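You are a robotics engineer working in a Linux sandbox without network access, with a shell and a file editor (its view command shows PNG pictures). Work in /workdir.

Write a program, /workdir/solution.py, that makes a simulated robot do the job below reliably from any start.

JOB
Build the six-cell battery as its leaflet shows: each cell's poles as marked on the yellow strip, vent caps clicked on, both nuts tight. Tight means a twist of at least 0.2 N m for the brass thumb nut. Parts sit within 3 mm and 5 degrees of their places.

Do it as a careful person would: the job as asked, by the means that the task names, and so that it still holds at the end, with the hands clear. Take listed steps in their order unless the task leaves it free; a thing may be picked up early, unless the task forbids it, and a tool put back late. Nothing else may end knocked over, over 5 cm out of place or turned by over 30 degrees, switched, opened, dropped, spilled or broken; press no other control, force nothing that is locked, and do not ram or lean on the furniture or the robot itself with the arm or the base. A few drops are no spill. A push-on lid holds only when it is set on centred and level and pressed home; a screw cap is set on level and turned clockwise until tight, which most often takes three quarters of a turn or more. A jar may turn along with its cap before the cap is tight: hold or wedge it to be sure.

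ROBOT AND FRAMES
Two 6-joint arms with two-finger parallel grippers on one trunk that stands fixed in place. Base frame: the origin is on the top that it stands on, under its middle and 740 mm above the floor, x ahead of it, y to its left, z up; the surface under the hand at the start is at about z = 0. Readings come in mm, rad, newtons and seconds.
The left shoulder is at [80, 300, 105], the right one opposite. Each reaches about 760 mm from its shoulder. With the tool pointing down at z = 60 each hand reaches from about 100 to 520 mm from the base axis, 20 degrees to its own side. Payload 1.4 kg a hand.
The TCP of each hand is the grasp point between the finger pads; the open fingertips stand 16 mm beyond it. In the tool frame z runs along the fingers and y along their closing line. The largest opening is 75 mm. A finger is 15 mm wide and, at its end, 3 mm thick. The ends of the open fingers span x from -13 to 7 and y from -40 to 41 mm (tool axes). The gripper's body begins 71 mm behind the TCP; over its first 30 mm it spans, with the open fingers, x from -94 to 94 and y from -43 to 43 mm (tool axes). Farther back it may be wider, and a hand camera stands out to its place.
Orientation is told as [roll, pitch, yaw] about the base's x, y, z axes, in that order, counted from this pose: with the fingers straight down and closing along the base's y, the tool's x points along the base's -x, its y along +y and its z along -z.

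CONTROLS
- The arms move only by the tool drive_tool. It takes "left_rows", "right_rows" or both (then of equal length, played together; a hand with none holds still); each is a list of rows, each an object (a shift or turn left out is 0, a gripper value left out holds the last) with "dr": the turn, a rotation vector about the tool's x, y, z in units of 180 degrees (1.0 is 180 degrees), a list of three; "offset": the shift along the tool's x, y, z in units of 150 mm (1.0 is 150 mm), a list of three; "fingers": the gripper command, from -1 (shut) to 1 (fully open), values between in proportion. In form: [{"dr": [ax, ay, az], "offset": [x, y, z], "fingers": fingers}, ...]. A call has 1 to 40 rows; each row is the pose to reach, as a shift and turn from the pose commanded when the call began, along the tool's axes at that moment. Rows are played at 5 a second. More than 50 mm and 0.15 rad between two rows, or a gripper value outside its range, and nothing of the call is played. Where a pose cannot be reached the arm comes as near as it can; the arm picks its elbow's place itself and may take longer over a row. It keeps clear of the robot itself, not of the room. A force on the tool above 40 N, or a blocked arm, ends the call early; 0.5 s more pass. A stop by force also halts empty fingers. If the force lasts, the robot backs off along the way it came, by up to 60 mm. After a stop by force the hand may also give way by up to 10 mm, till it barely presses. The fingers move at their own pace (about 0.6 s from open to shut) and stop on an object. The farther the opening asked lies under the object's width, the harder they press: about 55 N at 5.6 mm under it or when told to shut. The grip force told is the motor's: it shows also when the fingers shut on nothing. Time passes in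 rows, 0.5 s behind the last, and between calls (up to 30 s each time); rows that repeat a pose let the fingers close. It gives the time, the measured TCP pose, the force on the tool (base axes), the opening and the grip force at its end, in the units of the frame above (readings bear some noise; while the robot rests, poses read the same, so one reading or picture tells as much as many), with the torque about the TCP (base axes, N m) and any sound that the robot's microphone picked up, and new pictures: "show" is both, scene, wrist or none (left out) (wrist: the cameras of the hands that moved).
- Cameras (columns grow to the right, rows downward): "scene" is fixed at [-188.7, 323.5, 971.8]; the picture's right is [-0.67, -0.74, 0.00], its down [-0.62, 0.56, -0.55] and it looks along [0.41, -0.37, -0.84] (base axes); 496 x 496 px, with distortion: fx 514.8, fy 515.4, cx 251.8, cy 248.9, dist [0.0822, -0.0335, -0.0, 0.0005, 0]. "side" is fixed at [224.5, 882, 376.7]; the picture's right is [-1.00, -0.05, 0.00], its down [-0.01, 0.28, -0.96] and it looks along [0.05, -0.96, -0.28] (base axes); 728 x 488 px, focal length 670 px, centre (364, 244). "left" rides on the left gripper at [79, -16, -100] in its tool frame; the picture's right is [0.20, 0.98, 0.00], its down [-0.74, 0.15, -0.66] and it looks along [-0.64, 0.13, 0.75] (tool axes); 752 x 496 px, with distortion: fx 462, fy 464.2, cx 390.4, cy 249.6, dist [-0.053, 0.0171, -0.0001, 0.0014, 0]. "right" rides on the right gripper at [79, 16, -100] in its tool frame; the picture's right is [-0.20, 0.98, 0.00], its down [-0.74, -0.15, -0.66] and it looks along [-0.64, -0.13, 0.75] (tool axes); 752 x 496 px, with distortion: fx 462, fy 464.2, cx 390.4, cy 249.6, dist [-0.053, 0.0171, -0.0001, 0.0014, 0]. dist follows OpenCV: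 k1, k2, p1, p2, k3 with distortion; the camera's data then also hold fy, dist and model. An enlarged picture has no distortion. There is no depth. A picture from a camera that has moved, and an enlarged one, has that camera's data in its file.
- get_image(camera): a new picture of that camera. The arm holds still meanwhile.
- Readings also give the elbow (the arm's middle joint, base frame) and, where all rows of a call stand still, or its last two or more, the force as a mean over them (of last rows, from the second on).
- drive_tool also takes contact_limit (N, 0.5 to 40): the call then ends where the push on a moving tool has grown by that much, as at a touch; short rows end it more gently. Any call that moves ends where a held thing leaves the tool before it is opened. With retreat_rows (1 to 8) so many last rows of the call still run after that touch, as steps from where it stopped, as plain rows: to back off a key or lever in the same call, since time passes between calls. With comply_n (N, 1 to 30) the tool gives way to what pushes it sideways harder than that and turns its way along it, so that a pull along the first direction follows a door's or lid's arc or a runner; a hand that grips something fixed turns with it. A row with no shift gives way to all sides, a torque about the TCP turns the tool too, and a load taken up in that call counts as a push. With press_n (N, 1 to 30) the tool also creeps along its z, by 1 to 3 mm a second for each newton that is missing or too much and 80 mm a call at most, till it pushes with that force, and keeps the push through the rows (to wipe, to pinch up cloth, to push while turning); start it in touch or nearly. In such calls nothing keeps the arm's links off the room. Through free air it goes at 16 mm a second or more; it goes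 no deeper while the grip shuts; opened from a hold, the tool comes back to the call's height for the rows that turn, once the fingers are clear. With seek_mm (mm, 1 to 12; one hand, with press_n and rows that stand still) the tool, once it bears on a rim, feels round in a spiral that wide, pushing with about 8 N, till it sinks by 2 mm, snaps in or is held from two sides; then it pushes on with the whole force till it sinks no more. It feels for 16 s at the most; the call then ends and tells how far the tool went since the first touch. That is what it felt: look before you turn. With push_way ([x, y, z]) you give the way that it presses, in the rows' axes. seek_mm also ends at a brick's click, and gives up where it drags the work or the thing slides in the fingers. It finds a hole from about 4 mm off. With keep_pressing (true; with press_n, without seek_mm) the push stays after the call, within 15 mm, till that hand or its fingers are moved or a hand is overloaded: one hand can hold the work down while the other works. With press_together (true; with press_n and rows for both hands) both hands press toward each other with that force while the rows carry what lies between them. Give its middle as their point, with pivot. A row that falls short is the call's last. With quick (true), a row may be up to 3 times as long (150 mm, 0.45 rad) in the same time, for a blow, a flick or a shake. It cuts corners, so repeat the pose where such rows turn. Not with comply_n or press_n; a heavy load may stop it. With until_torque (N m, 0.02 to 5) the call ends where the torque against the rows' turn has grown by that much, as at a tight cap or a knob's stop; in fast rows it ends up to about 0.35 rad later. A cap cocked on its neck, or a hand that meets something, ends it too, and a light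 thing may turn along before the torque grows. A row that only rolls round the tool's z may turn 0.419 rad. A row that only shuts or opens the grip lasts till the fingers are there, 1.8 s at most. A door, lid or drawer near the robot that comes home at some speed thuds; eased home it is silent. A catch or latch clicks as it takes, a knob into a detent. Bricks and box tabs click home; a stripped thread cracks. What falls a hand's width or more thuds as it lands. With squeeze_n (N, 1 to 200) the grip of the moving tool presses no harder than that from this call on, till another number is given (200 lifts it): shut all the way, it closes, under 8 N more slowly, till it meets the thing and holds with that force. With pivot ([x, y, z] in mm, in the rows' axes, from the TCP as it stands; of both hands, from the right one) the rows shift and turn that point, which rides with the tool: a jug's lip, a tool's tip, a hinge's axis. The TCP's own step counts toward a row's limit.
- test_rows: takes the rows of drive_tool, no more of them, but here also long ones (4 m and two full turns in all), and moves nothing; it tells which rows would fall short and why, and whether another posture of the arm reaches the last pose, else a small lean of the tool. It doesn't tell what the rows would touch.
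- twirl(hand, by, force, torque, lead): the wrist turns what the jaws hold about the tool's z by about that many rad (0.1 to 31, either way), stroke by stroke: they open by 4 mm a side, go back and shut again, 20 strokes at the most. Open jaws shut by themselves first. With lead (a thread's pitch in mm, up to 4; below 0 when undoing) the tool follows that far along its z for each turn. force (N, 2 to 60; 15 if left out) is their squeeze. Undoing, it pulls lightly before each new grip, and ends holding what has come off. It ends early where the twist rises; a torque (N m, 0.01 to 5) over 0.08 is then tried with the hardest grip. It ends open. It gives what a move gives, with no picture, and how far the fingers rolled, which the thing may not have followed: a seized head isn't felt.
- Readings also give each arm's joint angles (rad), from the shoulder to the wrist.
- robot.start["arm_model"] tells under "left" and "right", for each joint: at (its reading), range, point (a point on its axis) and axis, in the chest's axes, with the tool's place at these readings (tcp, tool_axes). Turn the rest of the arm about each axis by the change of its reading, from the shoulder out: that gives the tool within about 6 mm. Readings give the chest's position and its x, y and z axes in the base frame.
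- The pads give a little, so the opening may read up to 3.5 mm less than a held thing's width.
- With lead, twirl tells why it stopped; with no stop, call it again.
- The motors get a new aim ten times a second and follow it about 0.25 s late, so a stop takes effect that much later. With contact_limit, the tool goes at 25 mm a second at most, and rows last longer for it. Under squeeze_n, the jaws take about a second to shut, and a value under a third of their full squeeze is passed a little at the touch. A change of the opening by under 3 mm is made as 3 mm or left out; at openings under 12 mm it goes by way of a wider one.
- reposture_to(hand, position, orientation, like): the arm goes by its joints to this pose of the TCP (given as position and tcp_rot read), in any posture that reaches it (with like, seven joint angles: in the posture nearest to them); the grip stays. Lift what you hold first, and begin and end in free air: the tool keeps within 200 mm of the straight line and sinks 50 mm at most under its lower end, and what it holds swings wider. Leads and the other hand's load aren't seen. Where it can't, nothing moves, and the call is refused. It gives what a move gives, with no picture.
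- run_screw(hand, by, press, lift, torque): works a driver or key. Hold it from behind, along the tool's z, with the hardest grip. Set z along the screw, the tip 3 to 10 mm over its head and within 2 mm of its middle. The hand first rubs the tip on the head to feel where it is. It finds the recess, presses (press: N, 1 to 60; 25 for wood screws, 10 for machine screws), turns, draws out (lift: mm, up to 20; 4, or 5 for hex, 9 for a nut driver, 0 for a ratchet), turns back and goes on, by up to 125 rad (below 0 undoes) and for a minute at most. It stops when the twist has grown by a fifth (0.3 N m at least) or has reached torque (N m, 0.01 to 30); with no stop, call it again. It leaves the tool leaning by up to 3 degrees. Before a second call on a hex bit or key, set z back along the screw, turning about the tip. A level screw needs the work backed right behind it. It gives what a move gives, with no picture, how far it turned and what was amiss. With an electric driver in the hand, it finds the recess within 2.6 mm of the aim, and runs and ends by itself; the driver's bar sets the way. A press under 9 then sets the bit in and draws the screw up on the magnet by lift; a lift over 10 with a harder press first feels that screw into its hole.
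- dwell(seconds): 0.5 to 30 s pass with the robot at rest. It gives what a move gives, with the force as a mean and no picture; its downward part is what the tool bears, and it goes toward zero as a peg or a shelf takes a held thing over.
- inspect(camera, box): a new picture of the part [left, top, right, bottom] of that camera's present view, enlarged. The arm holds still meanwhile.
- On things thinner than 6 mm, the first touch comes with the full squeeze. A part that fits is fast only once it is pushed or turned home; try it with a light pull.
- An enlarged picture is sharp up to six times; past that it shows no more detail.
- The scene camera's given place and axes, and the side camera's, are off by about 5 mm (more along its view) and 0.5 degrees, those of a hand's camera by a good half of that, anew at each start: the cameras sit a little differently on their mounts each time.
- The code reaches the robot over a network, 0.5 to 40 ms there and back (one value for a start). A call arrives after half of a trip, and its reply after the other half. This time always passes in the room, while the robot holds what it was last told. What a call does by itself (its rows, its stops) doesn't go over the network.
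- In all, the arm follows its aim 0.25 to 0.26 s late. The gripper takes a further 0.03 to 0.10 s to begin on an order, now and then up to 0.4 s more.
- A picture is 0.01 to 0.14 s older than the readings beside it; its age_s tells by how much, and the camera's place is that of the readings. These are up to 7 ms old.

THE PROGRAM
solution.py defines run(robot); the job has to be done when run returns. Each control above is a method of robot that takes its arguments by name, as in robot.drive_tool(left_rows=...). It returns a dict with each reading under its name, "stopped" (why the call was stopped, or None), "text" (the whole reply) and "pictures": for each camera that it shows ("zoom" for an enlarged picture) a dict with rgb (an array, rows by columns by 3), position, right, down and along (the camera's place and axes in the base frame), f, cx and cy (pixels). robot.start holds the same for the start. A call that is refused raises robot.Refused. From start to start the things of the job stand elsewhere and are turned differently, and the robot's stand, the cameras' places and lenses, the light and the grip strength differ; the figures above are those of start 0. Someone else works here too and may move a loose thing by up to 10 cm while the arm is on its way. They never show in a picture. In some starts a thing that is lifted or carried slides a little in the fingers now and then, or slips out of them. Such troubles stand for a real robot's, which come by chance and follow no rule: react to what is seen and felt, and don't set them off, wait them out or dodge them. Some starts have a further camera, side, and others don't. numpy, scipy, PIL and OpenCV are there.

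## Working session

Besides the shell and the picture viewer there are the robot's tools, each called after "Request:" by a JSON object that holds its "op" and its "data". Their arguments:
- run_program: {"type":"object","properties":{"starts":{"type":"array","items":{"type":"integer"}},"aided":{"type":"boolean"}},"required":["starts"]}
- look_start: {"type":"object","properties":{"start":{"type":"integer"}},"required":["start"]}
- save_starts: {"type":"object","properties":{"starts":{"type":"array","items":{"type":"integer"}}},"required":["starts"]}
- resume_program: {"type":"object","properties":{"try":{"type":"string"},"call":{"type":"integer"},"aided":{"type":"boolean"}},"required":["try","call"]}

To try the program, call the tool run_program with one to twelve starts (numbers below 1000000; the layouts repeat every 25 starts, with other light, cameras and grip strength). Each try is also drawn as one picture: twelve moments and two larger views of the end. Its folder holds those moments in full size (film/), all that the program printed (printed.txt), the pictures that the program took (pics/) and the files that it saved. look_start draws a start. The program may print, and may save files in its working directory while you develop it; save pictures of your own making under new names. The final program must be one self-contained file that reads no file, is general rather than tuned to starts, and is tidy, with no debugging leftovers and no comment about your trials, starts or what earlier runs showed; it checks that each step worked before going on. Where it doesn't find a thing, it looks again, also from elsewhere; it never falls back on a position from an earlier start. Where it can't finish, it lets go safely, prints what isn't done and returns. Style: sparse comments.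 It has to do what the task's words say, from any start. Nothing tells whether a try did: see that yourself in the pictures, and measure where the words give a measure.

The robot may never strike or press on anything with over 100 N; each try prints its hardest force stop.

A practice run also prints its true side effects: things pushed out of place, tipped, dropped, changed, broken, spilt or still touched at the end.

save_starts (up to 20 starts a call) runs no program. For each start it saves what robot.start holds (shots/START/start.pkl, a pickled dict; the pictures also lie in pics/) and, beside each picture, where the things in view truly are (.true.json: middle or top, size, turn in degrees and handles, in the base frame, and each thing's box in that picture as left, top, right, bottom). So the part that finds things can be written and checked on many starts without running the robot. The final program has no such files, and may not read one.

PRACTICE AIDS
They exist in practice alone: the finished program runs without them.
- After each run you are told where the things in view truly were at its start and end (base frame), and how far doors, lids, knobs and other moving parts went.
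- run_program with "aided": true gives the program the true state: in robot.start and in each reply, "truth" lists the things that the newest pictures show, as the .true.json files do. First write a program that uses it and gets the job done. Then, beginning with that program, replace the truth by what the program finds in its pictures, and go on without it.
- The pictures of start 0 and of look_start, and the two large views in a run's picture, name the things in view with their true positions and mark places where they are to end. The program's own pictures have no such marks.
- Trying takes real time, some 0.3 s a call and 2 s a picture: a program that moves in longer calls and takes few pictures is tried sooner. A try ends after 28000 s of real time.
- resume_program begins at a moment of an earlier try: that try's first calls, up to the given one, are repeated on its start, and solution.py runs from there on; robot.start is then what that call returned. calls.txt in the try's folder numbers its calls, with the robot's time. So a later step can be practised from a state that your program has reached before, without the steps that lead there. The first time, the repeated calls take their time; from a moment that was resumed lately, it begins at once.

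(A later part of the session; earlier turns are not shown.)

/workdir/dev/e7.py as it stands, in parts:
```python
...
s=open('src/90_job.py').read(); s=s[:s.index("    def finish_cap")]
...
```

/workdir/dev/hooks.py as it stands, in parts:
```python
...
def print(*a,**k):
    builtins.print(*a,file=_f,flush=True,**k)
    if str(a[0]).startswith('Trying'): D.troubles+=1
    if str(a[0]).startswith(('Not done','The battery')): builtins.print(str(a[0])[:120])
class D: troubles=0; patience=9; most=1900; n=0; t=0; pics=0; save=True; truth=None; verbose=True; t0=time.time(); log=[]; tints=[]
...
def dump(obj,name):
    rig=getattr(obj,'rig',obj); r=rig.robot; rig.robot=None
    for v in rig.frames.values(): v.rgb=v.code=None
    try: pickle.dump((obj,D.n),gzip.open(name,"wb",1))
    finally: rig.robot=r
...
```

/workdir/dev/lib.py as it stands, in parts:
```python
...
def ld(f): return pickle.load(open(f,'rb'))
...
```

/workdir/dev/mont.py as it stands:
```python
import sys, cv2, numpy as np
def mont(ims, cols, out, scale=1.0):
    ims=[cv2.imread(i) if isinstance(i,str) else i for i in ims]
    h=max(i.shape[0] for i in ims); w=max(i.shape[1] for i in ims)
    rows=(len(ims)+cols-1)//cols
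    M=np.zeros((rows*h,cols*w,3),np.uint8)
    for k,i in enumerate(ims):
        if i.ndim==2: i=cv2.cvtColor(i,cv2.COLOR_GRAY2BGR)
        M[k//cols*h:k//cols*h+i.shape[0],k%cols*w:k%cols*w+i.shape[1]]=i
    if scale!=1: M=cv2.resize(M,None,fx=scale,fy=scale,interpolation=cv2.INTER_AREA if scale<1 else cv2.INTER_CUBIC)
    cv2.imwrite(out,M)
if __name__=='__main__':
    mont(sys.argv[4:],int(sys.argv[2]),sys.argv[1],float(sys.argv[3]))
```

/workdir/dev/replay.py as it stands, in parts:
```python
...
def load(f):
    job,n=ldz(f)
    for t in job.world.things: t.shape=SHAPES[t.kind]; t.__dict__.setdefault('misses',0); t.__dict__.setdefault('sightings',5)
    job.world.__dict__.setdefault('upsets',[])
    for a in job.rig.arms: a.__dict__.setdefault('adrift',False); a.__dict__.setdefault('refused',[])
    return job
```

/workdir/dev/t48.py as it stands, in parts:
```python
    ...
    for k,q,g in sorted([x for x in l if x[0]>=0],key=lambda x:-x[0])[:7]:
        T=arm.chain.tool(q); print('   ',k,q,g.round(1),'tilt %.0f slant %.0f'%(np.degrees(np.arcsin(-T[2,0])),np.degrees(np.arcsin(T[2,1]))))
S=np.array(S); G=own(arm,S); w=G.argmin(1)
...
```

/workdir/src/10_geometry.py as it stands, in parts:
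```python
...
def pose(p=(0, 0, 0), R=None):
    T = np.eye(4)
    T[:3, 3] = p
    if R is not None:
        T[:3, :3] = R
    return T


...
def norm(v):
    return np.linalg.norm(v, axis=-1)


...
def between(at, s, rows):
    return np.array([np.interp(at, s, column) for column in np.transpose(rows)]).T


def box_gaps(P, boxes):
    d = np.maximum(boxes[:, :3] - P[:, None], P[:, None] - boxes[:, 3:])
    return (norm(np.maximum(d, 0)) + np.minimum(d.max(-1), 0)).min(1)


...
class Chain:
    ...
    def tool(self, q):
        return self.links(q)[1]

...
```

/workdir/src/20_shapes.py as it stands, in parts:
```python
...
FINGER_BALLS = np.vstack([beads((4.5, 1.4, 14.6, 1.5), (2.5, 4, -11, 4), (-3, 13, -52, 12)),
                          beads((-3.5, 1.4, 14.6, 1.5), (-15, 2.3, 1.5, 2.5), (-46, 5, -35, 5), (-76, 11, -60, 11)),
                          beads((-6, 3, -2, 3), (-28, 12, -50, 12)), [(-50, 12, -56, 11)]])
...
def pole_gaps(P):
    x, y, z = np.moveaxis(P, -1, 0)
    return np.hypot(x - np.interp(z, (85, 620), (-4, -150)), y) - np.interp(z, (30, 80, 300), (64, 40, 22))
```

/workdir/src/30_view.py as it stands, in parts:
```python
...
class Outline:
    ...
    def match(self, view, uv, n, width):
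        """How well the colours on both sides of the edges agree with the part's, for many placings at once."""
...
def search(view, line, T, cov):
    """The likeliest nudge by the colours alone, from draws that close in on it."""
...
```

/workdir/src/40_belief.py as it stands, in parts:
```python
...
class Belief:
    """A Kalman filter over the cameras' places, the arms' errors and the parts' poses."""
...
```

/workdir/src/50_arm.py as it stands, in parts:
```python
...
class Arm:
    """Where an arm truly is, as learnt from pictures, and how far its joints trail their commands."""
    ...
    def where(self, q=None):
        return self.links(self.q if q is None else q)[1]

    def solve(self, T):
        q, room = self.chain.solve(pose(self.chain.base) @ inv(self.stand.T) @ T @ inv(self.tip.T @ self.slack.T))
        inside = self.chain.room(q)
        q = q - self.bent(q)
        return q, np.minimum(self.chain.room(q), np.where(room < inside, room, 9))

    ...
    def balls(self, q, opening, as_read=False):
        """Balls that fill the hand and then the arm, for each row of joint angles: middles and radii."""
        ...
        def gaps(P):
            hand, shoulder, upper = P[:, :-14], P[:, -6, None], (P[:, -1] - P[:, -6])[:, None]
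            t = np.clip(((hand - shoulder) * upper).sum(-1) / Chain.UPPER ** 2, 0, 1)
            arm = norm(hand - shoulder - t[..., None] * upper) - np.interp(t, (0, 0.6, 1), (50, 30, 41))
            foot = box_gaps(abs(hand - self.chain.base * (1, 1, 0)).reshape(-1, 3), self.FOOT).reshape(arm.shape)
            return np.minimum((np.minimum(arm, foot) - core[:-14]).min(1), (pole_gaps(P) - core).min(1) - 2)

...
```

```bash
cd /workdir && cut -c1-1200 runs/038_start162/log.txt; cat > dev/t66.py <<'E'
from replay import *
import re,collections
out=ld('runs/038_start162/probe.pkl')
c=collections.Counter(re.sub(r'[-\d.]+','#',t)[:500] for C,t,G,g in out)
for k,v in c.most_common(8): print(v,k)
for C,t,G,g in out[:330:6]: print(round(g,1),C[-1],'tilt %.0f slant %.0f'%(np.degrees(np.arcsin(-G[2,0])),np.degrees(np.arcsin(G[2,1]))),t[:110].replace('\n',' '))
E
OMP_NUM_THREADS=1 python3 dev/t66.py
```

```text
2286 [  8.84   4.29   0.99  -0.64  -2.01  -2.75  -3.76  -4.5   -5.43  -6.19  -6.93  -8.15  -9.32 -10.61 -11.6  -13.17 -14.27 -14.89 -15.86 -17.31]
['stopped', 'text', 'right hand would fall short', 'pictures']
{'stopped': None, 'text': "right hand would fall short: row 4, 5, 7, 8, 9, 10, 11, 12, 13, 14, 15, 16, 17, 18, 19, 20, 21, 22, 23, 24, 25, 26, 27, 28, 29, 30, 31, 32, 33, 34, 35, 36, 37, 38, 39, 40 (row 4: the arm would meet the robot's body; short by 13.0 mm and 0.122 rad; no clear posture reaches the last pose from here)", 'right hand would fall short': "row 4, 5, 7, 8, 9, 10, 11, 12, 13, 14, 15, 16, 17, 18, 19, 20, 21, 22, 23, 24, 25, 26, 27, 28, 29, 30, 31, 32, 33, 34, 35, 36, 37, 38, 39, 40 (row 4: the arm would meet the robot's body; short by 13.0 mm and 0.122 rad; no clear posture reaches the last pose from here)", 'pictures': {}}
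60 every row is in reach
18 right hand would fall short: row #, #, #, #, # (row #: the arm would meet the robot's body; short by # mm and # rad; no clear posture reaches the last pose from here)
17 right hand would fall short: row #, #, #, # (row #: the arm would meet the robot's body; short by # mm and # rad; no clear posture reaches the last pose from here)
17 right hand would fall short: row #, #, #, #, #, #, #, #, #, #, #, #, #, #, #, #, #, #, #, #, #, #, #, #, #, #, #, #, #, #, #, #, #, #, #, #, #, #, #, # (row #: the arm would meet the robot's body; short by # mm and # rad; no clear posture reaches the last pose from here)
16 right hand would fall short: row #, #, #, #, #, # (row #: the arm would meet the robot's body; short by # mm and # rad; no clear posture reaches the last pose from here)
13 right hand would fall short: row #, #, #, #, #, #, #, #, #, #, #, #, #, #, #, #, #, #, #, #, #, #, #, #, #, #, #, #, #, #, #, #, #, #, #, #, #, # (row #: the arm would meet the robot's body; short by # mm and # rad; no clear posture reaches the last pose from here)
11 right hand would fall short: row #, #, # (row #: the arm would meet the robot's body; short by # mm and # rad; no clear posture reaches the last pose from here)
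11 right hand would fall short: row #, #, #, #, #, #, # (row #: the arm would meet the robot's body; short by # mm and # rad; no clear posture reaches the last pose from here)
8.8 [2.65 0.34 2.34 1.36 0.34 0.91] tilt -21 slant 45 every row is in reach
7.3 [2.68 0.51 2.27 1.4  0.32 0.84] tilt -30 slant 45 every row is in reach
5.6 [2.7  0.65 2.21 1.5  0.31 0.8 ] tilt -38 slant 45 every row is in reach
4.4 [2.72 0.62 2.22 1.47 0.27 0.64] tilt -44 slant 36 every row is in reach
3.4 [2.75 0.59 2.23 1.44 0.23 0.49] tilt -51 slant 27 every row is in reach
2.0 [2.91 0.58 2.22 1.43 0.14 0.35] tilt -55 slant 18 every row is in reach
1.6 [ 2.88  0.57  2.23  1.42  0.03 -0.13] tilt -59 slant -9 every row is in reach
0.9 [ 2.71  0.62  2.22  1.48 -0.02 -0.62] tilt -44 slant -36 right hand would fall short: row 40 (row 40: the arm would meet the robot's body; short by 4.0 mm and 0.017 ra
0.0 [ 2.34  0.63  2.27  1.47  0.06 -0.81] tilt -38 slant -45 right hand would fall short: row 38, 39, 40 (row 38: the arm would meet the robot's body; short by 4.0 mm and 
-0.2 [ 2.75  0.57  2.24  1.41  0.07 -0.15] tilt -59 slant -9 right hand would fall short: row 40 (row 40: the arm would meet the robot's body; short by 5.0 mm and 0.017 ra
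-0.6 [ 2.76  0.52  2.26  1.42 -0.08 -0.84] tilt -30 slant -45 right hand would fall short: row 39, 40 (row 39: the arm would meet the robot's body; short by 3.0 mm and 0.01
-1.3 [ 2.31  0.59  2.29  1.44  0.1  -0.67] tilt -44 slant -36 right hand would fall short: row 37, 38, 39, 40 (row 37: the arm would meet the robot's body; short by 4.0 mm 
-1.5 [2.95 0.22 2.37 1.36 0.27 1.14] tilt -11 slant 45 right hand would fall short: row 40 (row 40: the arm would meet the robot's body; short by 4.0 mm and 0.017 ra
-1.9 [ 2.52  0.56  2.26  1.41  0.1  -0.34] tilt -55 slant -18 right hand would fall short: row 37, 38, 39, 40 (row 37: the arm would meet the robot's body; short by 4.0 mm 
-2.2 [ 2.25  0.53  2.32  1.38  0.18 -0.38] tilt -55 slant -18 right hand would fall short: row 35, 36, 37, 38, 39, 40 (row 35: the arm would meet the robot's body; short by
-2.4 [ 2.46  0.55  2.29  1.37  0.2  -0.04] tilt -60 slant 0 right hand would fall short: row 37, 38, 39, 40 (row 37: the arm would meet the robot's body; short by 4.0 mm 
-2.7 [ 2.36  0.53  2.3   1.37  0.19 -0.21] tilt -59 slant -9 right hand would fall short: row 35, 36, 37, 38, 39, 40 (row 35: the arm would meet the robot's body; short by
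-3.0 [ 2.68  0.35  2.33  1.38 -0.07 -0.97] tilt -21 slant -45 right hand would fall short: row 37, 38, 39, 40 (row 37: the arm would meet the robot's body; short by 5.0 mm 
-3.3 [ 2.8   0.36  2.32  1.39 -0.11 -0.94] tilt -21 slant -45 right hand would fall short: row 37, 38, 39, 40 (row 37: the arm would meet the robot's body; short by 5.0 mm 
-3.4 [ 2.4   0.37  2.37  1.31  0.08 -0.61] tilt -39 slant -27 right hand would fall short: row 35, 36, 37, 38, 39, 40 (row 35: the arm would meet the robot's body; short by
-3.8 [ 2.51  0.2   2.41  1.37 -0.04 -1.2 ] tilt -11 slant -45 right hand would fall short: row 35, 36, 37, 38, 39, 40 (row 35: the arm would meet the robot's body; short by
-4.1 [ 2.28  0.29  2.43  1.23  0.18 -0.31] tilt -44 slant -9 right hand would fall short: row 36, 37, 38, 39, 40 (row 36: the arm would meet the robot's body; short by 3.0
-4.3 [ 2.48  0.34  2.38  1.28  0.1  -0.43] tilt -42 slant -18 right hand would fall short: row 36, 37, 38, 39, 40 (row 36: the arm would meet the robot's body; short by 4.0
-4.4 [ 2.41  0.31  2.4   1.24  0.15 -0.28] tilt -44 slant -9 right hand would fall short: row 38, 39, 40 (row 38: the arm would meet the robot's body; short by 5.0 mm and 
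-4.6 [ 2.62  0.25  2.38  1.33 -0.03 -0.85] tilt -24 slant -36 right hand would fall short: row 36, 37, 38, 39, 40 (row 36: the arm would meet the robot's body; short by 4.0
-4.9 [ 2.87  0.26  2.36  1.33 -0.11 -0.78] tilt -24 slant -36 right hand would fall short: row 36, 37, 38, 39, 40 (row 36: the arm would meet the robot's body; short by 4.0
-5.9 [ 2.85  0.17  2.38  1.49 -0.16 -1.81] tilt 19 slant -45 right hand would fall short: row 38, 39, 40 (row 38: the arm would meet the robot's body; short by 5.0 mm and 
-6.7 [-2.38  0.57  2.35  1.41 -0.09  0.8 ] tilt -44 slant 36 right hand would fall short: row 3, 34, 35, 36, 37, 38, 39, 40 (row 3: the arm would meet the robot's body; sh
-8.2 [-2.26  0.54  2.39  1.35 -0.41 -0.45] tilt -44 slant -36 right hand would fall short: row 3, 34, 35, 36, 37, 38, 39, 40 (row 3: the arm would meet the robot's body; sh
-9.6 [ 2.73  0.34  2.36  1.25  0.11 -0.03] tilt -45 slant 0 every row is in reach
-11.0 [ 2.51  0.    2.51  1.17  0.15 -0.16] tilt -30 slant 0 right hand would fall short: row 39, 40 (row 39: the arm would meet the robot's body; short by 4.0 mm and 0.01
-12.8 [-2.37  0.27  2.46  1.34 -0.03  1.2 ] tilt -21 slant 45 right hand would fall short: row 4, 32, 33, 34, 35, 36, 37, 38, 39, 40 (row 4: joint 6 at its end (1 is at the
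-14.1 [ 2.68 -0.07  2.49  1.29  0.36  1.13] tilt -0 slant 36 right hand would fall short: row 32, 33, 34, 35, 36, 37, 38, 39, 40 (row 32: the arm would meet the robot's bo
-14.9 [ 2.97 -0.04  2.46  1.41 -0.21 -1.67] tilt 16 slant -36 right hand would fall short: row 33, 34, 35, 36, 37, 38, 39, 40 (row 33: the arm would meet the robot's body; 
-16.6 [-2.55 -0.18  2.57  1.25 -0.41 -0.83] tilt -0 slant -36 right hand would fall short: row 3, 4, 5, 6, 7, 8, 9, 10, 11, 12, 13, 14, 15, 16, 17, 18, 19, 20, 21, 22, 23, 
-17.7 [2.25 0.53 2.33 1.36 0.33 0.25] tilt -55 slant 18 right hand would fall short: row 29, 30, 31, 32, 33, 34, 35, 36, 37, 38, 39, 40 (row 29: the arm would meet th
-18.9 [2.34 0.19 2.45 1.26 0.4  0.64] tilt -24 slant 36 right hand would fall short: row 21, 22, 23, 24, 25, 26, 27, 28, 29, 30, 31, 32, 33, 34, 35, 36, 37, 38, 39, 4
-19.7 [ 2.51 -0.09  2.52  1.27 -0.01 -0.97] tilt -13 slant -27 right hand would fall short: row 27, 28, 29, 30, 31, 32, 33, 34, 35, 36, 37, 38, 39, 40 (row 27: the arm would
-20.7 [ 2.68 -0.19  2.53  1.41  0.38  1.89] tilt 25 slant 27 right hand would fall short: row 27, 28, 29, 30, 31, 32, 33, 34, 35, 36, 37, 38, 39, 40 (row 27: the arm would
-21.4 [ 2.27 -0.21  2.58  1.28  0.49  1.15] tilt 8 slant 36 right hand would fall short: row 23, 24, 25, 26, 27, 28, 29, 30, 31, 32, 33, 34, 35, 36, 37, 38, 39, 40 (row 2
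-22.5 [ 2.36 -0.39  2.64  1.15  0.15 -0.38] tilt -15 slant 0 right hand would fall short: row 11, 12, 13, 14, 15, 16, 17, 18, 19, 20, 21, 22, 23, 24, 25, 26, 27, 28, 29, 3
-23.4 [-2.5  -0.15  2.58  1.28 -0.    1.2 ] tilt -13 slant 27 right hand would fall short: row 3, 24, 25, 26, 27, 28, 29, 30, 31, 32, 33, 34, 35, 36, 37, 38, 39, 40 (row 3:
-24.2 [-2.25 -0.12  2.61  1.21 -0.43 -0.53] tilt -12 slant -36 right hand would fall short: row 1, 3, 4, 5, 6, 7, 8, 9, 10, 11, 12, 13, 14, 15, 16, 17, 18, 19, 20, 21, 22, 2
-25.0 [ 2.27 -0.04  2.55  1.16  0.26 -0.02] tilt -30 slant 9 right hand would fall short: row 22, 23, 24, 25, 26, 27, 28, 29, 30, 31, 32, 33, 34, 35, 36, 37, 38, 39, 40 (r
-26.1 [-2.37 -0.03  2.55  1.35 -0.5  -1.31] tilt 14 slant -45 right hand would fall short: row 1, 2, 3, 4, 5, 6, 7, 8, 9, 10, 11, 12, 13, 14, 15, 16, 17, 18, 19, 20, 21, 22
-27.0 [ 2.99 -0.26  2.54  1.32 -0.21 -1.38] tilt 9 slant -27 right hand would fall short: row 19, 20, 21, 22, 23, 24, 25, 26, 27, 28, 29, 30, 31, 32, 33, 34, 35, 36, 37, 3
-27.5 [ 2.14 -0.17  2.58  1.37  0.55  1.58] tilt 22 slant 36 right hand would fall short: row 15, 16, 17, 18, 19, 20, 21, 22, 23, 24, 25, 26, 27, 28, 29, 30, 31, 32, 33, 3
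-28.3 [-2.27  0.09  2.53  1.42 -0.53 -1.67] tilt 26 slant -45 right hand would fall short: row 1, 2, 3, 4, 5, 6, 7, 8, 9, 10, 11, 12, 13, 14, 15, 16, 17, 18, 19, 20, 21, 22
-29.3 [ 2.23 -0.24  2.59  1.4   0.52  1.84] tilt 30 slant 27 right hand would fall short: row 12, 13, 14, 15, 16, 17, 18, 19, 20, 21, 22, 23, 24, 25, 26, 27, 28, 29, 30, 3
-30.0 [-2.24 -0.59  2.7   1.31 -0.51 -1.01] tilt 18 slant -27 right hand would fall short: row 1, 2, 3, 4, 5, 6, 7, 8, 9, 10, 11, 12, 13, 14, 15, 16, 17, 18, 19, 20, 21, 22
-30.9 [-2.16 -0.09  2.61  1.32 -0.06  1.38] tilt -12 slant 36 right hand would fall short: row 4, 10, 11, 12, 13, 14, 15, 16, 17, 18, 19, 20, 21, 22, 23, 24, 25, 26, 27, 28
-31.7 [-1.78  0.48  2.53  1.26 -0.46 -0.42] tilt -44 slant -36 right hand would fall short: row 1, 2, 3, 7, 8, 9, 10, 11, 12, 13, 14, 15, 16, 17, 18, 19, 20, 21, 22, 23, 24,
-32.3 [ 2.8  -0.4   2.6   1.24 -0.12 -1.03] tilt -0 slant -18 right hand would fall short: row 9, 10, 11, 12, 13, 14, 15, 16, 17, 18, 19, 20, 21, 22, 23, 24, 25, 26, 27, 28
-33.0 [-1.6  -0.28  2.73  1.36 -0.57 -1.21] tilt 14 slant -45 right hand would fall short: row 1, 2, 3, 4, 5, 6, 7, 8, 9, 10, 11, 12, 13, 14, 15, 16, 17, 18, 19, 20, 21, 22
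-33.7 [-2.22 -0.24  2.63  1.36 -0.54 -1.41] tilt 22 slant -36 right hand would fall short: row 1, 2, 3, 4, 5, 6, 7, 8, 9, 10, 11, 12, 13, 14, 15, 16, 17, 18, 19, 20, 21, 22
```

```bash
cd /workdir && cat > dev/t67.py <<'E'
from replay import *
import re
from scipy.optimize import least_squares
start=ld('shots/1/start.pkl'); arm=Arm(Belief(),start,'right')
S1,OK1=ld('dev/self.pkl'); S2,OK2=ld('dev/self2.pkl'); print(S1.shape,np.shape(OK1),S2.shape,np.shape(OK2))
S3,OK3=[],[]
for C,t,G,g in ld('runs/038_start162/probe.pkl'):
    if 'every' in t: OK3.append(C[-1]); continue
    m=re.search(r"\(row (\d+): the arm would meet the robot's body; short by ([\d.]+) mm",t)
    if m and int(m[1])>10 and float(m[2])<6:
        k=int(m[1])-1; s=np.r_[0,np.cumsum(norm(np.diff(arm.chain.tool(C)[:,:3,3],axis=0)))]
        S3.append(between(np.array([s[k]-float(m[2])]),s,C)[0]); 
S3,OK3=np.array(S3),np.array(OK3); print(len(S3),len(OK3))
def comps(S,w):
    P,r=arm.balls(S,w,True); hand,shoulder,upper=P[:,:-14],P[:,-6,None],(P[:,-1]-P[:,-6])[:,None]
    t=np.clip(((hand-shoulder)*upper).sum(-1)/264**2,0,1); core=r*np.where((r>12.5)&(np.arange(len(r))<len(r)-14),.6,1)
    a=norm(hand-shoulder-t[...,None]*upper)-np.interp(t,(0,.6,1),(50,30,41))-core[:-14]
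    f=box_gaps(abs(hand-arm.chain.base*(1,1,0)).reshape(-1,3),arm.FOOT).reshape(a.shape)-core[:-14]
    return a,f,(pole_gaps(P)-core).min(1),t,hand
for nm,S,w in(('S1',S1,40),('S2',S2,35),('S3',S3,24),('OK3',OK3,24)):
    a,f,p,t,hand=comps(S,w); G=np.array([a.min(1),f.min(1),p])
    for k in range(3):
        m=G.argmin(0)==k
        if m.any(): print(nm,k,m.sum(),np.percentile(G[k,m],[0,5,25,50,75,95,100]))
    if nm in('S3','OK3'):
        for i in range(0,len(S),8 if nm=='S3' else 3): print('   ',G[:2,i],a[i].argmin(),'t %.2f'%t[i,a[i].argmin()],f[i].argmin(),(hand[i,f[i].argmin()]-arm.chain.base*(1,1,0)).round(),S[i])
pickle.dump((S3,OK3),open('dev/self3.pkl','wb'))
print(len(FINGER_BALLS)); print(np.c_[np.arange(len(FINGER_BALLS)),FINGER_BALLS].round(1)[::2]); print(np.c_[2*len(FINGER_BALLS)+np.arange(len(arm.body)),arm.body].round())
E
OMP_NUM_THREADS=1 python3 dev/t67.py
```

```text
(942, 6) (7275, 6) (751, 6) (6532, 6)
159 60
S1 0 649 [-8.59 -5.72 -2.5  -0.39  2.49  6.22 11.77]
S1 1 121 [-19.64  -7.88  -3.43  -0.34   2.68   7.21  10.54]
S1 2 172 [-21.45 -14.88  -9.5   -6.3   -2.14   4.62  11.57]
S2 0 411 [-7.05 -4.37 -0.88  1.09  2.98  5.76 12.57]
S2 1 138 [-7.95 -4.96 -1.11  0.69  3.04  5.46 13.9 ]
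S2 2 202 [-18.79 -11.84  -3.7    0.59   4.09   8.4   10.83]
S3 0 93 [-6.04 -3.04  3.69  5.96 10.33 15.39 16.15]
S3 1 66 [ 6.09  8.5  12.89 14.24 15.41 16.28 17.01]
    [ 9.76 14.4 ] 85 t 0.22 0 [-56.  -6.  28.] [2.91 0.16 2.38 1.28 0.2  0.64]
    [17.56 13.63] 33 t 0.00 42 [-55.  15.  42.] [ 2.58  0.61  2.22  1.47  0.02 -0.64]
    [19.48 14.88] 34 t 0.00 42 [-56.  15.  42.] [ 2.45  0.59  2.23  1.46  0.06 -0.65]
    [13.85 10.66] 8 t 0.00 0 [-52.  -1.  32.] [2.95 0.22 2.36 1.37 0.27 1.14]
    [21.71 16.32] 35 t 0.00 32 [-58.  13.  44.] [ 2.39  0.53  2.25  1.42  0.14 -0.36]
    [18.43 16.25] 39 t 0.00 42 [-58.  12.  36.] [ 2.42  0.31  2.33  1.39  0.01 -1.03]
    [18.9  15.03] 39 t 0.00 42 [-57.  12.  35.] [ 2.55  0.32  2.32  1.4  -0.03 -1.  ]
    [25.49 15.17] 38 t 0.00 32 [-57.  12.  32.] [ 2.66  0.38  2.29  1.34  0.01 -0.55]
    [25.25 13.89] 39 t 0.00 32 [-55.  13.  28.] [ 2.6   0.34  2.32  1.3   0.06 -0.4 ]
    [15.25 16.09] 40 t 0.00 42 [-58.  14.  32.] [ 2.5   0.21  2.36  1.34  0.   -0.88]
    [8.84 7.86] 85 t 0.22 32 [-49.  12.  20.] [ 2.73  0.04  2.45  1.21  0.05 -0.28]
    [ 7.52 28.54] 85 t 0.24 0 [-70.  -3.  33.] [2.79 0.13 2.35 1.29 0.23 0.59]
    [ 2.68 16.21] 85 t 0.38 32 [-58.  15.  35.] [2.29 0.5  2.28 1.38 0.28 0.09]
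    [ 2.78 24.44] 85 t 0.26 32 [-66.  21.  19.] [2.34 0.38 2.31 1.34 0.39 0.6 ]
    [22.88  8.87] 40 t 0.00 55 [-57. 111.  39.] [ 2.19  0.37  2.33  1.36  0.11 -0.79]
    [-3.92 22.96] 85 t 0.31 32 [-64.  20.  20.] [2.91 0.33 2.3  1.29 0.1  0.2 ]
    [ 2.1  31.93] 9 t 0.00 0 [-73.   3.  40.] [ 2.66 -0.32  2.46  1.28  0.35  0.94]
    [ 4.05 40.65] 9 t 0.00 2 [-83.   5.  62.] [ 2.79 -0.51  2.45  1.27  0.27  0.77]
    [ 3.33 39.87] 9 t 0.00 2 [-82.   4.  62.] [ 2.88 -0.49  2.44  1.28  0.25  0.86]
    [ 5.96 30.53] 9 t 0.00 6 [-70.  50.  78.] [ 2.12 -0.27  2.43  1.49  0.54  1.95]
OK3 0 25 [-3.6  -0.52  4.38  5.99  9.13 11.51 12.79]
OK3 1 35 [ 6.09  6.65  9.95 11.95 13.2  14.56 15.06]
    [19.1  14.94] 7 t 0.00 0 [-56.  -7.  34.] [2.65 0.34 2.34 1.36 0.34 0.91]
    [17.14 13.88] 0 t 0.00 32 [-55.  16.  30.] [2.98 0.63 2.2  1.48 0.19 0.68]
    [26.29 13.95] 6 t 0.00 32 [-55.  11.  16.] [2.68 0.51 2.27 1.4  0.32 0.84]
    [19.22 12.78] 0 t 0.00 32 [-54.  15.  30.] [2.85 0.62 2.21 1.48 0.23 0.66]
    [20.23 12.95] 1 t 0.00 32 [-54.  12.  29.] [2.7  0.65 2.21 1.5  0.31 0.8 ]
    [17.32 12.14] 85 t 0.39 32 [-54.  16.  32.] [2.88 0.6  2.22 1.45 0.19 0.51]
    [21.62 11.95] 1 t 0.00 32 [-53.  13.  30.] [2.72 0.62 2.22 1.47 0.27 0.64]
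    [20.85 12.62] 85 t 0.31 32 [-54.   8.  29.] [2.44 0.63 2.25 1.47 0.39 0.77]
    [12.3  11.09] 85 t 0.38 32 [-53.  14.  32.] [2.75 0.59 2.23 1.44 0.23 0.49]
    [18.68 10.1 ] 7 t 0.00 0 [-52.  -4.  33.] [2.9  0.36 2.32 1.38 0.27 0.97]
    [ 7.97 11.62] 85 t 0.40 32 [-53.  17.  33.] [2.91 0.58 2.22 1.43 0.14 0.35]
    [10.59 13.71] 8 t 0.00 0 [-55.  -7.  31.] [2.59 0.19 2.4  1.33 0.38 1.03]
    [7.47 9.64] 85 t 0.40 32 [-51.  16.  34.] [2.85 0.57 2.23 1.4  0.08 0.02]
    [11.6   8.91] 8 t 0.00 0 [-50.  -4.  31.] [2.83 0.22 2.37 1.36 0.31 1.1 ]
    [5.84 7.71] 85 t 0.28 32 [-49.  16.  22.] [ 2.92  0.35  2.34  1.27  0.01 -0.15]
    [ 5.4  11.78] 85 t 0.28 32 [-53.  15.  16.] [2.78 0.4  2.32 1.32 0.22 0.52]
    [10.56  6.69] 85 t 0.28 32 [-48.  13.  22.] [ 2.79  0.34  2.35  1.27  0.05 -0.18]
    [ 3.6  11.23] 85 t 0.41 32 [-53.  17.  34.] [2.94 0.57 2.23 1.42 0.09 0.2 ]
    [2.63 9.92] 85 t 0.40 32 [-51.  15.  34.] [2.81 0.57 2.23 1.41 0.13 0.18]
    [1.43 6.44] 85 t 0.27 32 [-48.   8.  18.] [ 2.47  0.31  2.4   1.23  0.18 -0.09]
32
[[  0.    4.5   1.4  14.6   1.5]
 [  2.    3.7   2.4   4.4   2.5]
 [  4.    2.9   3.5  -5.9   3.5]
 [  6.    1.1   6.2 -21.2   6. ]
 [  8.   -1.6  10.8 -41.8  10. ]
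 [ 10.   -3.5   1.4  14.6   1.5]
 [ 12.   -9.2   1.8   8.    2. ]
 [ 14.  -15.    2.3   1.5   2.5]
 [ 16.  -23.9   3.1  -8.9   3.2]
 [ 18.  -32.7   3.8 -19.4   3.9]
 [ 20.  -41.6   4.6 -29.8   4.6]
 [ 22.  -56.    7.  -43.3   7. ]
 [ 24.  -76.   11.  -60.   11. ]
 [ 26.  -10.4   4.8 -11.6   4.8]
 [ 28.  -19.2   8.4 -30.8   8.4]
 [ 30.  -28.   12.  -50.   12. ]]
[[  64.  -76.  -34.  -74.   15.]
 [  65.  -76.  -11.  -74.   15.]
 [  66.  -76.   11.  -74.   15.]
 [  67.  -76.   34.  -74.   15.]
 [  68.  -44.  -34.  -74.   15.]
 [  69.  -44.  -11.  -74.   15.]
 [  70.  -44.   11.  -74.   15.]
 [  71.  -44.   34.  -74.   15.]
 [  72.  -12.  -34.  -74.   15.]
 [  73.  -12.  -11.  -74.   15.]
 [  74.  -12.   11.  -74.   15.]
 [  75.  -12.   34.  -74.   15.]
 [  76.  -44.    0. -105.   34.]
 [  77.  -44.    0. -148.   34.]
 [  78.  -44.    0. -190.   34.]
 [  79.  -78.    0.  -98.   20.]
 [  80.   -5.    4. -120.   11.]
 [  81.   12.    6. -118.   11.]
 [  82.   28.    9. -115.   10.]
 [  83.   45.   12. -112.   10.]
 [  84.   62.   14. -110.   10.]
 [  85.   85.   17. -107.   21.]]
```

```bash
cd /workdir && cat > dev/t68.py <<'E'
from lib import *
from scipy.optimize import least_squares
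start=ld('shots/1/start.pkl'); arm=Arm(Belief(),start,'right')
sets=[ld('dev/self%s.pkl'%k) for k in('','2','3')]; W=(40,35,24)
def prep(Ss):
    P=np.vstack([arm.balls(S,w,True)[0] for S,w in zip(Ss,W)]); r0=arm.balls(Ss[0][:1],35)[1]; n=len(r0)-14
    a,d=P[:,-6,None],(P[:,-1]-P[:,-6])[:,None]
    t=np.clip(((P[:,:n]-a)*d).sum(-1)/264**2,0,1); U=norm(P[:,:n]-a-t[...,None]*d)
    Pb=abs(P[:,:n]-arm.chain.base*(1,1,0))
    core=r0*np.where((r0>12.5)&(np.arange(len(r0))<n),.6,1)
    return t,U,Pb,(pole_gaps(P)-core).min(1),r0[:n]
B=prep([s[0] for s in sets]); K=prep([sets[0][1][::12],sets[1][1][::12],sets[2][1]])
keep=lambda D,m:tuple(a[m] for a in D[:4])+D[4:]
n3=len(sets[2][0]); w=np.r_[np.ones(len(B[0])-n3),np.full(n3,1.5)]; m=B[3]>12; B=keep(B,m); w=w[m]
def gap(x,D):
    t,U,Pb,pole,r0=D; r=r0*np.where(r0>12.5,x[0],1); r[-1]=x[1]
    up=U-np.interp(t,(0,.15,.3,.6,1),x[2:7])-r
    e=Pb-x[7:10]; foot=norm(np.maximum(e,0))+np.minimum(e.max(-1),0)-r
    cyl=np.hypot(norm(Pb[...,:2]),np.maximum(np.maximum(x[10]-Pb[...,2],Pb[...,2]-x[11]),0))-x[12]-r
    return np.array([up.min(1),foot.min(1),cyl.min(1)])
for x in (np.r_[.6,13,50,45,40,30,41,40,105,57,45,60,52],np.r_[.6,13,50,45,40,30,41,40,105,20,45,60,52]):
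  f=least_squares(lambda y:np.r_[w*gap(y,B).min(0),np.minimum(gap(y,K).min(0),0),(y-x)*.1],x,loss='soft_l1',f_scale=3,max_nfev=20,diff_step=.01); print(f.x,f.cost)
  G=gap(f.x,B)
  for k in range(3):
    for nm,s in(('old',w==1),('new',w>1)):
        m=(G.argmin(0)==k)&s
        if m.any(): print(k,nm,m.sum(),np.percentile(G[k,m],[0,5,25,50,75,95,100]))
  print('ok',np.percentile(gap(f.x,K).min(0)[-60:],[0,5,25,50,75,100]))
E
OMP_NUM_THREADS=1 python3 dev/t68.py
```

```text
[  0.69  10.38  50.88  50.35  38.58  46.59  41.    38.55 105.92  58.8   47.44  60.    56.62] 6121.293690473809
0 old 1029 [-9.48 -5.65 -2.28 -0.27  1.77  4.76  9.32]
0 new 56 [-3.82 -1.83  1.14  4.01  5.41  8.38  9.45]
1 old 201 [-15.97  -6.51  -2.69  -0.3    2.26   6.34  13.1 ]
1 new 1 [9.29 9.29 9.29 9.29 9.29 9.29 9.29]
2 old 80 [-14.37  -8.22  -3.74  -1.26   0.7    5.01  14.06]
2 new 102 [-3.77 -2.05 -0.44  0.86  2.    3.39  8.48]
ok [-5.46 -4.69 -2.73 -1.04 -0.01  5.95]
[  0.68  10.34  50.89  50.38  38.66  46.5   41.    39.03 104.67  58.93  47.14  59.66  56.54] 6130.842443870032
0 old 1030 [-9.48 -5.66 -2.28 -0.26  1.8   4.76  9.31]
0 new 56 [-3.85 -1.84  1.11  4.01  5.39  8.36  9.44]
1 old 200 [-16.41  -6.86  -2.48  -0.3    2.29   6.95  12.66]
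1 new 1 [8.8 8.8 8.8 8.8 8.8 8.8 8.8]
2 old 80 [-14.4   -8.2   -3.74  -1.31   0.7    4.88  14.09]
2 new 102 [-3.78 -2.   -0.44  0.86  2.02  3.41  8.49]
ok [-5.38 -4.65 -2.73 -1.05 -0.02  5.91]
```

```bash
cd /workdir; cat > dev/t69.py <<'E'
from replay import *
import re,collections
res=collections.defaultdict(list)
for d in sorted(glob.glob('runs/037*')+glob.glob('runs/036*')):
    log=ld(d+'/log.pkl'); pk=sorted(int(f[-8:-4]) for f in glob.glob(d+'/job*.pkl'))
    for l in open(d+'/log.txt'):
        m=re.match(r'  insert (\d+)-(\d+) \S+ (.*?) (True|False) off',l)
        if not m: continue
        n=int(m[2]); e=[x for x in log if x['n']<=n and x['held']][-1]; nxt=[k for k in pk if k>=n]
        if not nxt: continue
        job=load(d+'/job%04d.pkl'%nxt[0]); arm=[a for a in job.rig.arms if a.name==e['arm']][0]
        pl=[p for ps in job.steps for p in ps if p.name==m[3]][0]
        if m[4]=='False' and not arm.held: continue
        q=e['q']
        if m[4]=='False': q=arm.solve(pose((0,0,-float(re.search(r'off \[\s*\S+\s+(\S+)',l)[1])))@arm.where(q))[0]
        g=[job.space.gaps(arm,q,e['w']+s,None,pl.part)[0,5:].min() for s in (1.5,8)]
        res[pl.kind,m[4]].append(g)
for k,v in res.items(): print(k,len(v),np.percentile(v,[0,5,15,30,50,100],axis=0).T.round(1).tolist())
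E
OMP_NUM_THREADS=1 python3 dev/t69.py; awk '/ADVANCE 5[5-9]/,/check.*the cover/' runs/037_start141/log.txt | cut -c1-210 | tail -75
```

```text
('cell', 'True') 71 [[1.4, 3.9, 8.3, 9.7, 12.3, 34.2], [3.2, 4.3, 9.4, 10.3, 13.2, 34.2]]
('cap', 'True') 60 [[0.4, 1.1, 1.8, 2.2, 2.7, 3.9], [-0.5, 1.9, 2.4, 2.8, 3.6, 5.8]]
('link', 'True') 25 [[3.7, 3.9, 4.5, 5.0, 5.5, 9.6], [1.9, 2.4, 3.2, 3.6, 4.7, 8.1]]
('cover', 'True') 5 [[23.0, 23.0, 23.1, 23.4, 24.4, 29.5], [22.7, 22.8, 23.0, 23.4, 24.4, 29.5]]
('nut', 'True') 10 [[7.9, 8.0, 8.2, 8.7, 9.1, 9.7], [9.4, 9.6, 9.9, 10.1, 10.4, 11.3]]
('cap', 'False') 14 [[-4.1, -4.1, -3.7, -3.6, -3.4, -3.1], [-3.2, -2.8, -2.5, -2.3, -1.8, -0.9]]
ADVANCE 570 t=860 cpu=124 done 17 things 22
   look 571 S car=88 cov=90 cel=73 cel=68 cel=73 lin=89 lin=71 lin=80 nut=83 lin=78 cap=80 cap=78 cap=83
  choose 571-571 0.1s cost 1.3 right cover at [470. -73.] -> ['the cover']
   look 573 W car=59 cel=88 cel=78 cov=79 cel=69 cel=75 cel!0
   look 575 W car=78 cel=92 cel=74 cov=74
   settle 575 0 [ 0.6 -0.7 -1.1 -0.3  0.2  0.1] -> [ 0.6 -0.7 -1.1 -0.3  0.2  0.1] True
   settle 576 0 [ 0.8  0.   0.8 -0.  -0.1 -0.1] -> [ 0.8  0.   0.8 -0.  -0.1 -0.1] True
  hold 577-577 0.0s w 15.6 q [0.44 0.61 1.37 0.88 0.46 1.12]
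   look 579 W car=70 cov=53 cel=79
  take 571-579 1.7s w 15.6 in hand [15.71 -0.1  33.48] [-0.51  0.01 -0.86]
   look 581 W car!0 cov=75 cel=80 cel!0 cel=74 cel!0 lin!0
   look 583 W cov=79 car!0 cel!0 cel!0
   look 584 S car=80 cov=73 cel=59 cel=70 cel=51 lin!0 lin=77 lin=87 nut=89 lin!0 cap!0 cap!0 cap!0
   watch True sd [0.55 0.5  0.49] [0.19 0.19 0.18] rel [ 0.3   2.8  22.97] [0.54 0.78 0.02]
   settle 584 3 [ 2.3 -0.9 -0.1  1.1 -1.1 -0. ] -> [-0.4  0.1  0.1  0.5  0.4  0.2] True
   look 588 W cov=81 car!0 cel!0 cel!0
   look 589 S car=82 cov=72 cel=59 cel=66 cel=50 lin!0 lin=71 lin=86 nut=89 lin!0 cap!0 cap!0 cap!0
   watch True sd [0.54 0.51 0.49] [0.18 0.18 0.17] rel [-0.12  0.08 22.48] [-0.89 -0.01 -0.13]
   settle 589 0 [-0.4 -0.2  0.4  0.5  0.4  0.1] -> [-0.4 -0.2  0.4  0.5  0.4  0.1] True
  insert 584-592 0.7s the cover False off [ 1.24 18.89  0.6   0.03] rel [ 0.51  1.16 18.89] F [0.9 0.7 4.5] q [0.76 0.37 1.17 1.13 0.32 0.66]
   look 594 W cov=79 car!0 cel!0 cel!0
   look 595 S car=85 cov=71 cel=61 cel=72 cel=51 lin!0 lin=71 lin=85 nut=89 lin!0 cap!0 cap!0 cap!0
   watch True sd [0.54 0.51 0.5 ] [0.18 0.17 0.17] rel [-1.14  0.67 22.76] [-0.23  0.4  -0.12]
   settle 595 4 [ 0.3  0.7  0.1  0.8 -0.3  0.1] -> [ 0.2 -0.2  0.3  0.8 -0.2  0. ] True
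   look 600 W cov=78 car!0 cel!0 cel!0
   look 601 S car=82 cov=71 cel=59 cel=69 cel=50 lin!0 lin=72 lin=86 nut=89 lin!0 cap!0 cap!0 cap!0
   watch True sd [0.53 0.51 0.49] [0.17 0.17 0.17] rel [ 0.1   0.63 22.43] [-0.28  0.39 -0.03]
   settle 601 0 [ 0.1 -0.5  0.4  0.8 -0.2  0. ] -> [ 0.1 -0.5  0.4  0.8 -0.2  0. ] True
  insert 595-604 1.0s the cover False off [ 1.92 19.67  0.97  0.03] rel [-1.93 -0.02 19.67] F [-0.4 -3.1  1.1] q [0.76 0.38 1.15 1.16 0.32 0.66]
   look 606 W cov=80 car!0 cel!0 cel!0
   look 607 S car=82 cov=73 cel=59 cel=63 cel=50 lin!0 lin=77 lin=74 nut=88 lin!0 cap!0 cap!0 cap!0
   watch True sd [0.53 0.51 0.49] [0.17 0.16 0.17] rel [-0.44 -0.1  23.51] [-0.04  0.5  -0.16]
   settle 607 7 [-0.5  0.1 -0.7  0.9 -0.4  0.9] -> [-0.  -0.  -0.7  1.  -0.1 -0.1] True
   look 615 W cov=79 car!0 cel!0 cel!0
   look 616 S car=83 cov=73 cel=59 cel=62 cel=52 lin!0 lin=72 lin=85 nut=89 lin!0 cap!0 cap!0 cap!0
   watch True sd [0.53 0.51 0.5 ] [0.17 0.16 0.17] rel [-0.12  0.39 23.42] [-0.36  0.55  0.83]
   settle 616 0 [-0.1 -0.2 -0.6  1.  -0.1 -0.1] -> [-0.1 -0.2 -0.6  1.  -0.1 -0.1] True
  insert 607-619 1.0s the cover False off [ 3.   19.48  0.59  0.43] rel [-1.58  2.58 19.48] F [2.1 0.8 3.6] q [0.76 0.39 1.14 1.16 0.33 0.68]
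   look 621 W cov=80 car!0 cel!0 cel!0
   look 622 S car=86 cov=72 cel=57 cel=64 cel=51 lin!0 lin=72 lin=90 nut=89 lin!0 cap!0 cap!0 cap!0
   watch True sd [0.52 0.51 0.49] [0.17 0.16 0.16] rel [ 0.13  1.04 24.28] [0.11 0.12 0.04]
   settle 622 3 [ 0.5 -0.6 -1.4  0.5 -0.6 -0.7] -> [ 0.5 -0.1  0.   0.3 -0.2 -0. ] True
   look 626 W cov=79 car!0 cel!0 cel!0
   look 627 S car=85 cov=73 cel=59 cel=69 cel=52 lin!0 lin=77 lin=86 nut=89 lin!0 cap!0 cap!0 cap!0
   watch True sd [0.52 0.51 0.49] [0.16 0.16 0.16] rel [-0.08  0.95 22.63] [-0.26 -0.19 -0.67]
   settle 627 0 [ 0.5 -0.3  0.2  0.3 -0.2 -0. ] -> [ 0.5 -0.3  0.2  0.3 -0.2 -0. ] True
  insert 622-630 0.7s the cover False off [ 4.64 17.34  1.02  0.11] rel [-3.98 -2.35 17.35] F [0.3 0.1 4.3] q [0.76 0.36 1.18 1.14 0.32 0.65]
   look 632 W cov=80 car!0 cel!0 cel!0
   look 633 S car=85 cov=73 cel=57 cel=69 cel=46 lin!0 lin=71 lin=83 cel!0 nut=89 lin!0 cap!78 cap!64 cap!85
   watch True sd [0.52 0.51 0.49] [0.16 0.16 0.16] rel [ 0.21 -0.67 25.95] [-0.35  0.06  0.03]
   settle 633 8 [-0.7  1.5 -3.1  0.5 -0.1 -0. ] -> [ 0.5  0.1 -1.1  0.5 -0.7 -0.1] True
   look 642 W cov=77 car!0 cel!0 cel!0
   look 643 S car=85 cov=71 cel=57 cel=63 cel=47 lin!0 lin=69 lin=79 cel!0 nut=89 lin!0 cap!0 cap!0 cap!0
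   watch True sd [0.52 0.51 0.5 ] [0.17 0.16 0.16] rel [ 1.67  0.62 23.82] [0.18 0.14 0.16]
   settle 643 0 [ 0.4 -0.1 -1.   0.5 -0.6 -0.1] -> [ 0.4 -0.1 -1.   0.5 -0.6 -0.1] True
  insert 633-646 1.0s the cover False off [ 2.62 18.97  0.87  0.44] rel [-1.97  1.74 18.97] F [-1.7  0.2  3.7] q [0.76 0.39 1.14 1.16 0.34 0.66]
   look 648 W cov=80 car!0 cel!0 cel!0
   look 649 S car=85 cov=71 cel=58 cel=56 cel=48 lin!0 lin=71 lin=86 cel!0 nut=90 lin!0 cap!0 cap!0 cap!0
   watch True sd [0.52 0.51 0.49] [0.16 0.16 0.16] rel [ 1.3  -0.24 23.3 ] [-0.06 -0.16  0.13]
   settle 649 7 [-1.3 -3.5 -0.5  0.3 -0.4 -0.1] -> [-0.1 -0.9 -0.5  0.5  0.3 -0.1] True
   look 657 W cov=79 car!0 cel!0 cel!0
   look 658 S car=85 cov=73 cel=58 cel=60 cel=54 lin!0 lin=66 lin=78 cel!0 nut=89 lin!0 cap!0 cap!0 cap!0
   watch True sd [0.52 0.51 0.5 ] [0.16 0.16 0.16] rel [-1.26  0.59 23.28] [-0.76  0.05  0.14]
   settle 658 0 [-0.2 -1.1 -0.4  0.5  0.3 -0.1] -> [-0.2 -1.1 -0.4  0.5  0.3 -0.1] True
   look 661 W cov=80 car!0 cel!0 cel!0
   look 662 S car=91 cov=74 cel=57 cel=62 cel=45 lin!0 lin=69 lin=68 nut=88 lin!0 cap!0 cap!0 cap!0
   watch True sd [0.74 0.69 0.52] [0.23 0.23 0.28] rel [-1.62 -1.09  1.4 ] [-0.46  0.07 -0.06]
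  insert 649-662 1.9s the cover True off [1.39 1.4  0.47 0.06] rel [1.38 0.23 1.4 ] F [2.7 3.6 2.2] q [0.75 0.34 1.28 1.05 0.32 0.66]
   look 666 W car=95 cov=69 cel!0 cel!0
   look 667 S car=88 cov=79 cel=61 cel=64 cel=55 lin!0 lin=69 lin=71 nut=88 lin!0 cap!0 cap!0 cap!0
   watch True sd [0.64 0.46 0.45] [0.26 0.22 0.22] rel [ 0.1  -0.03  0.04] [ 0.06 -0.35  0.52]
  check 665-668 0.8s the cover off [0.1  0.04 0.36 0.52] rel [ 0.1  -0.03  0.04]
```

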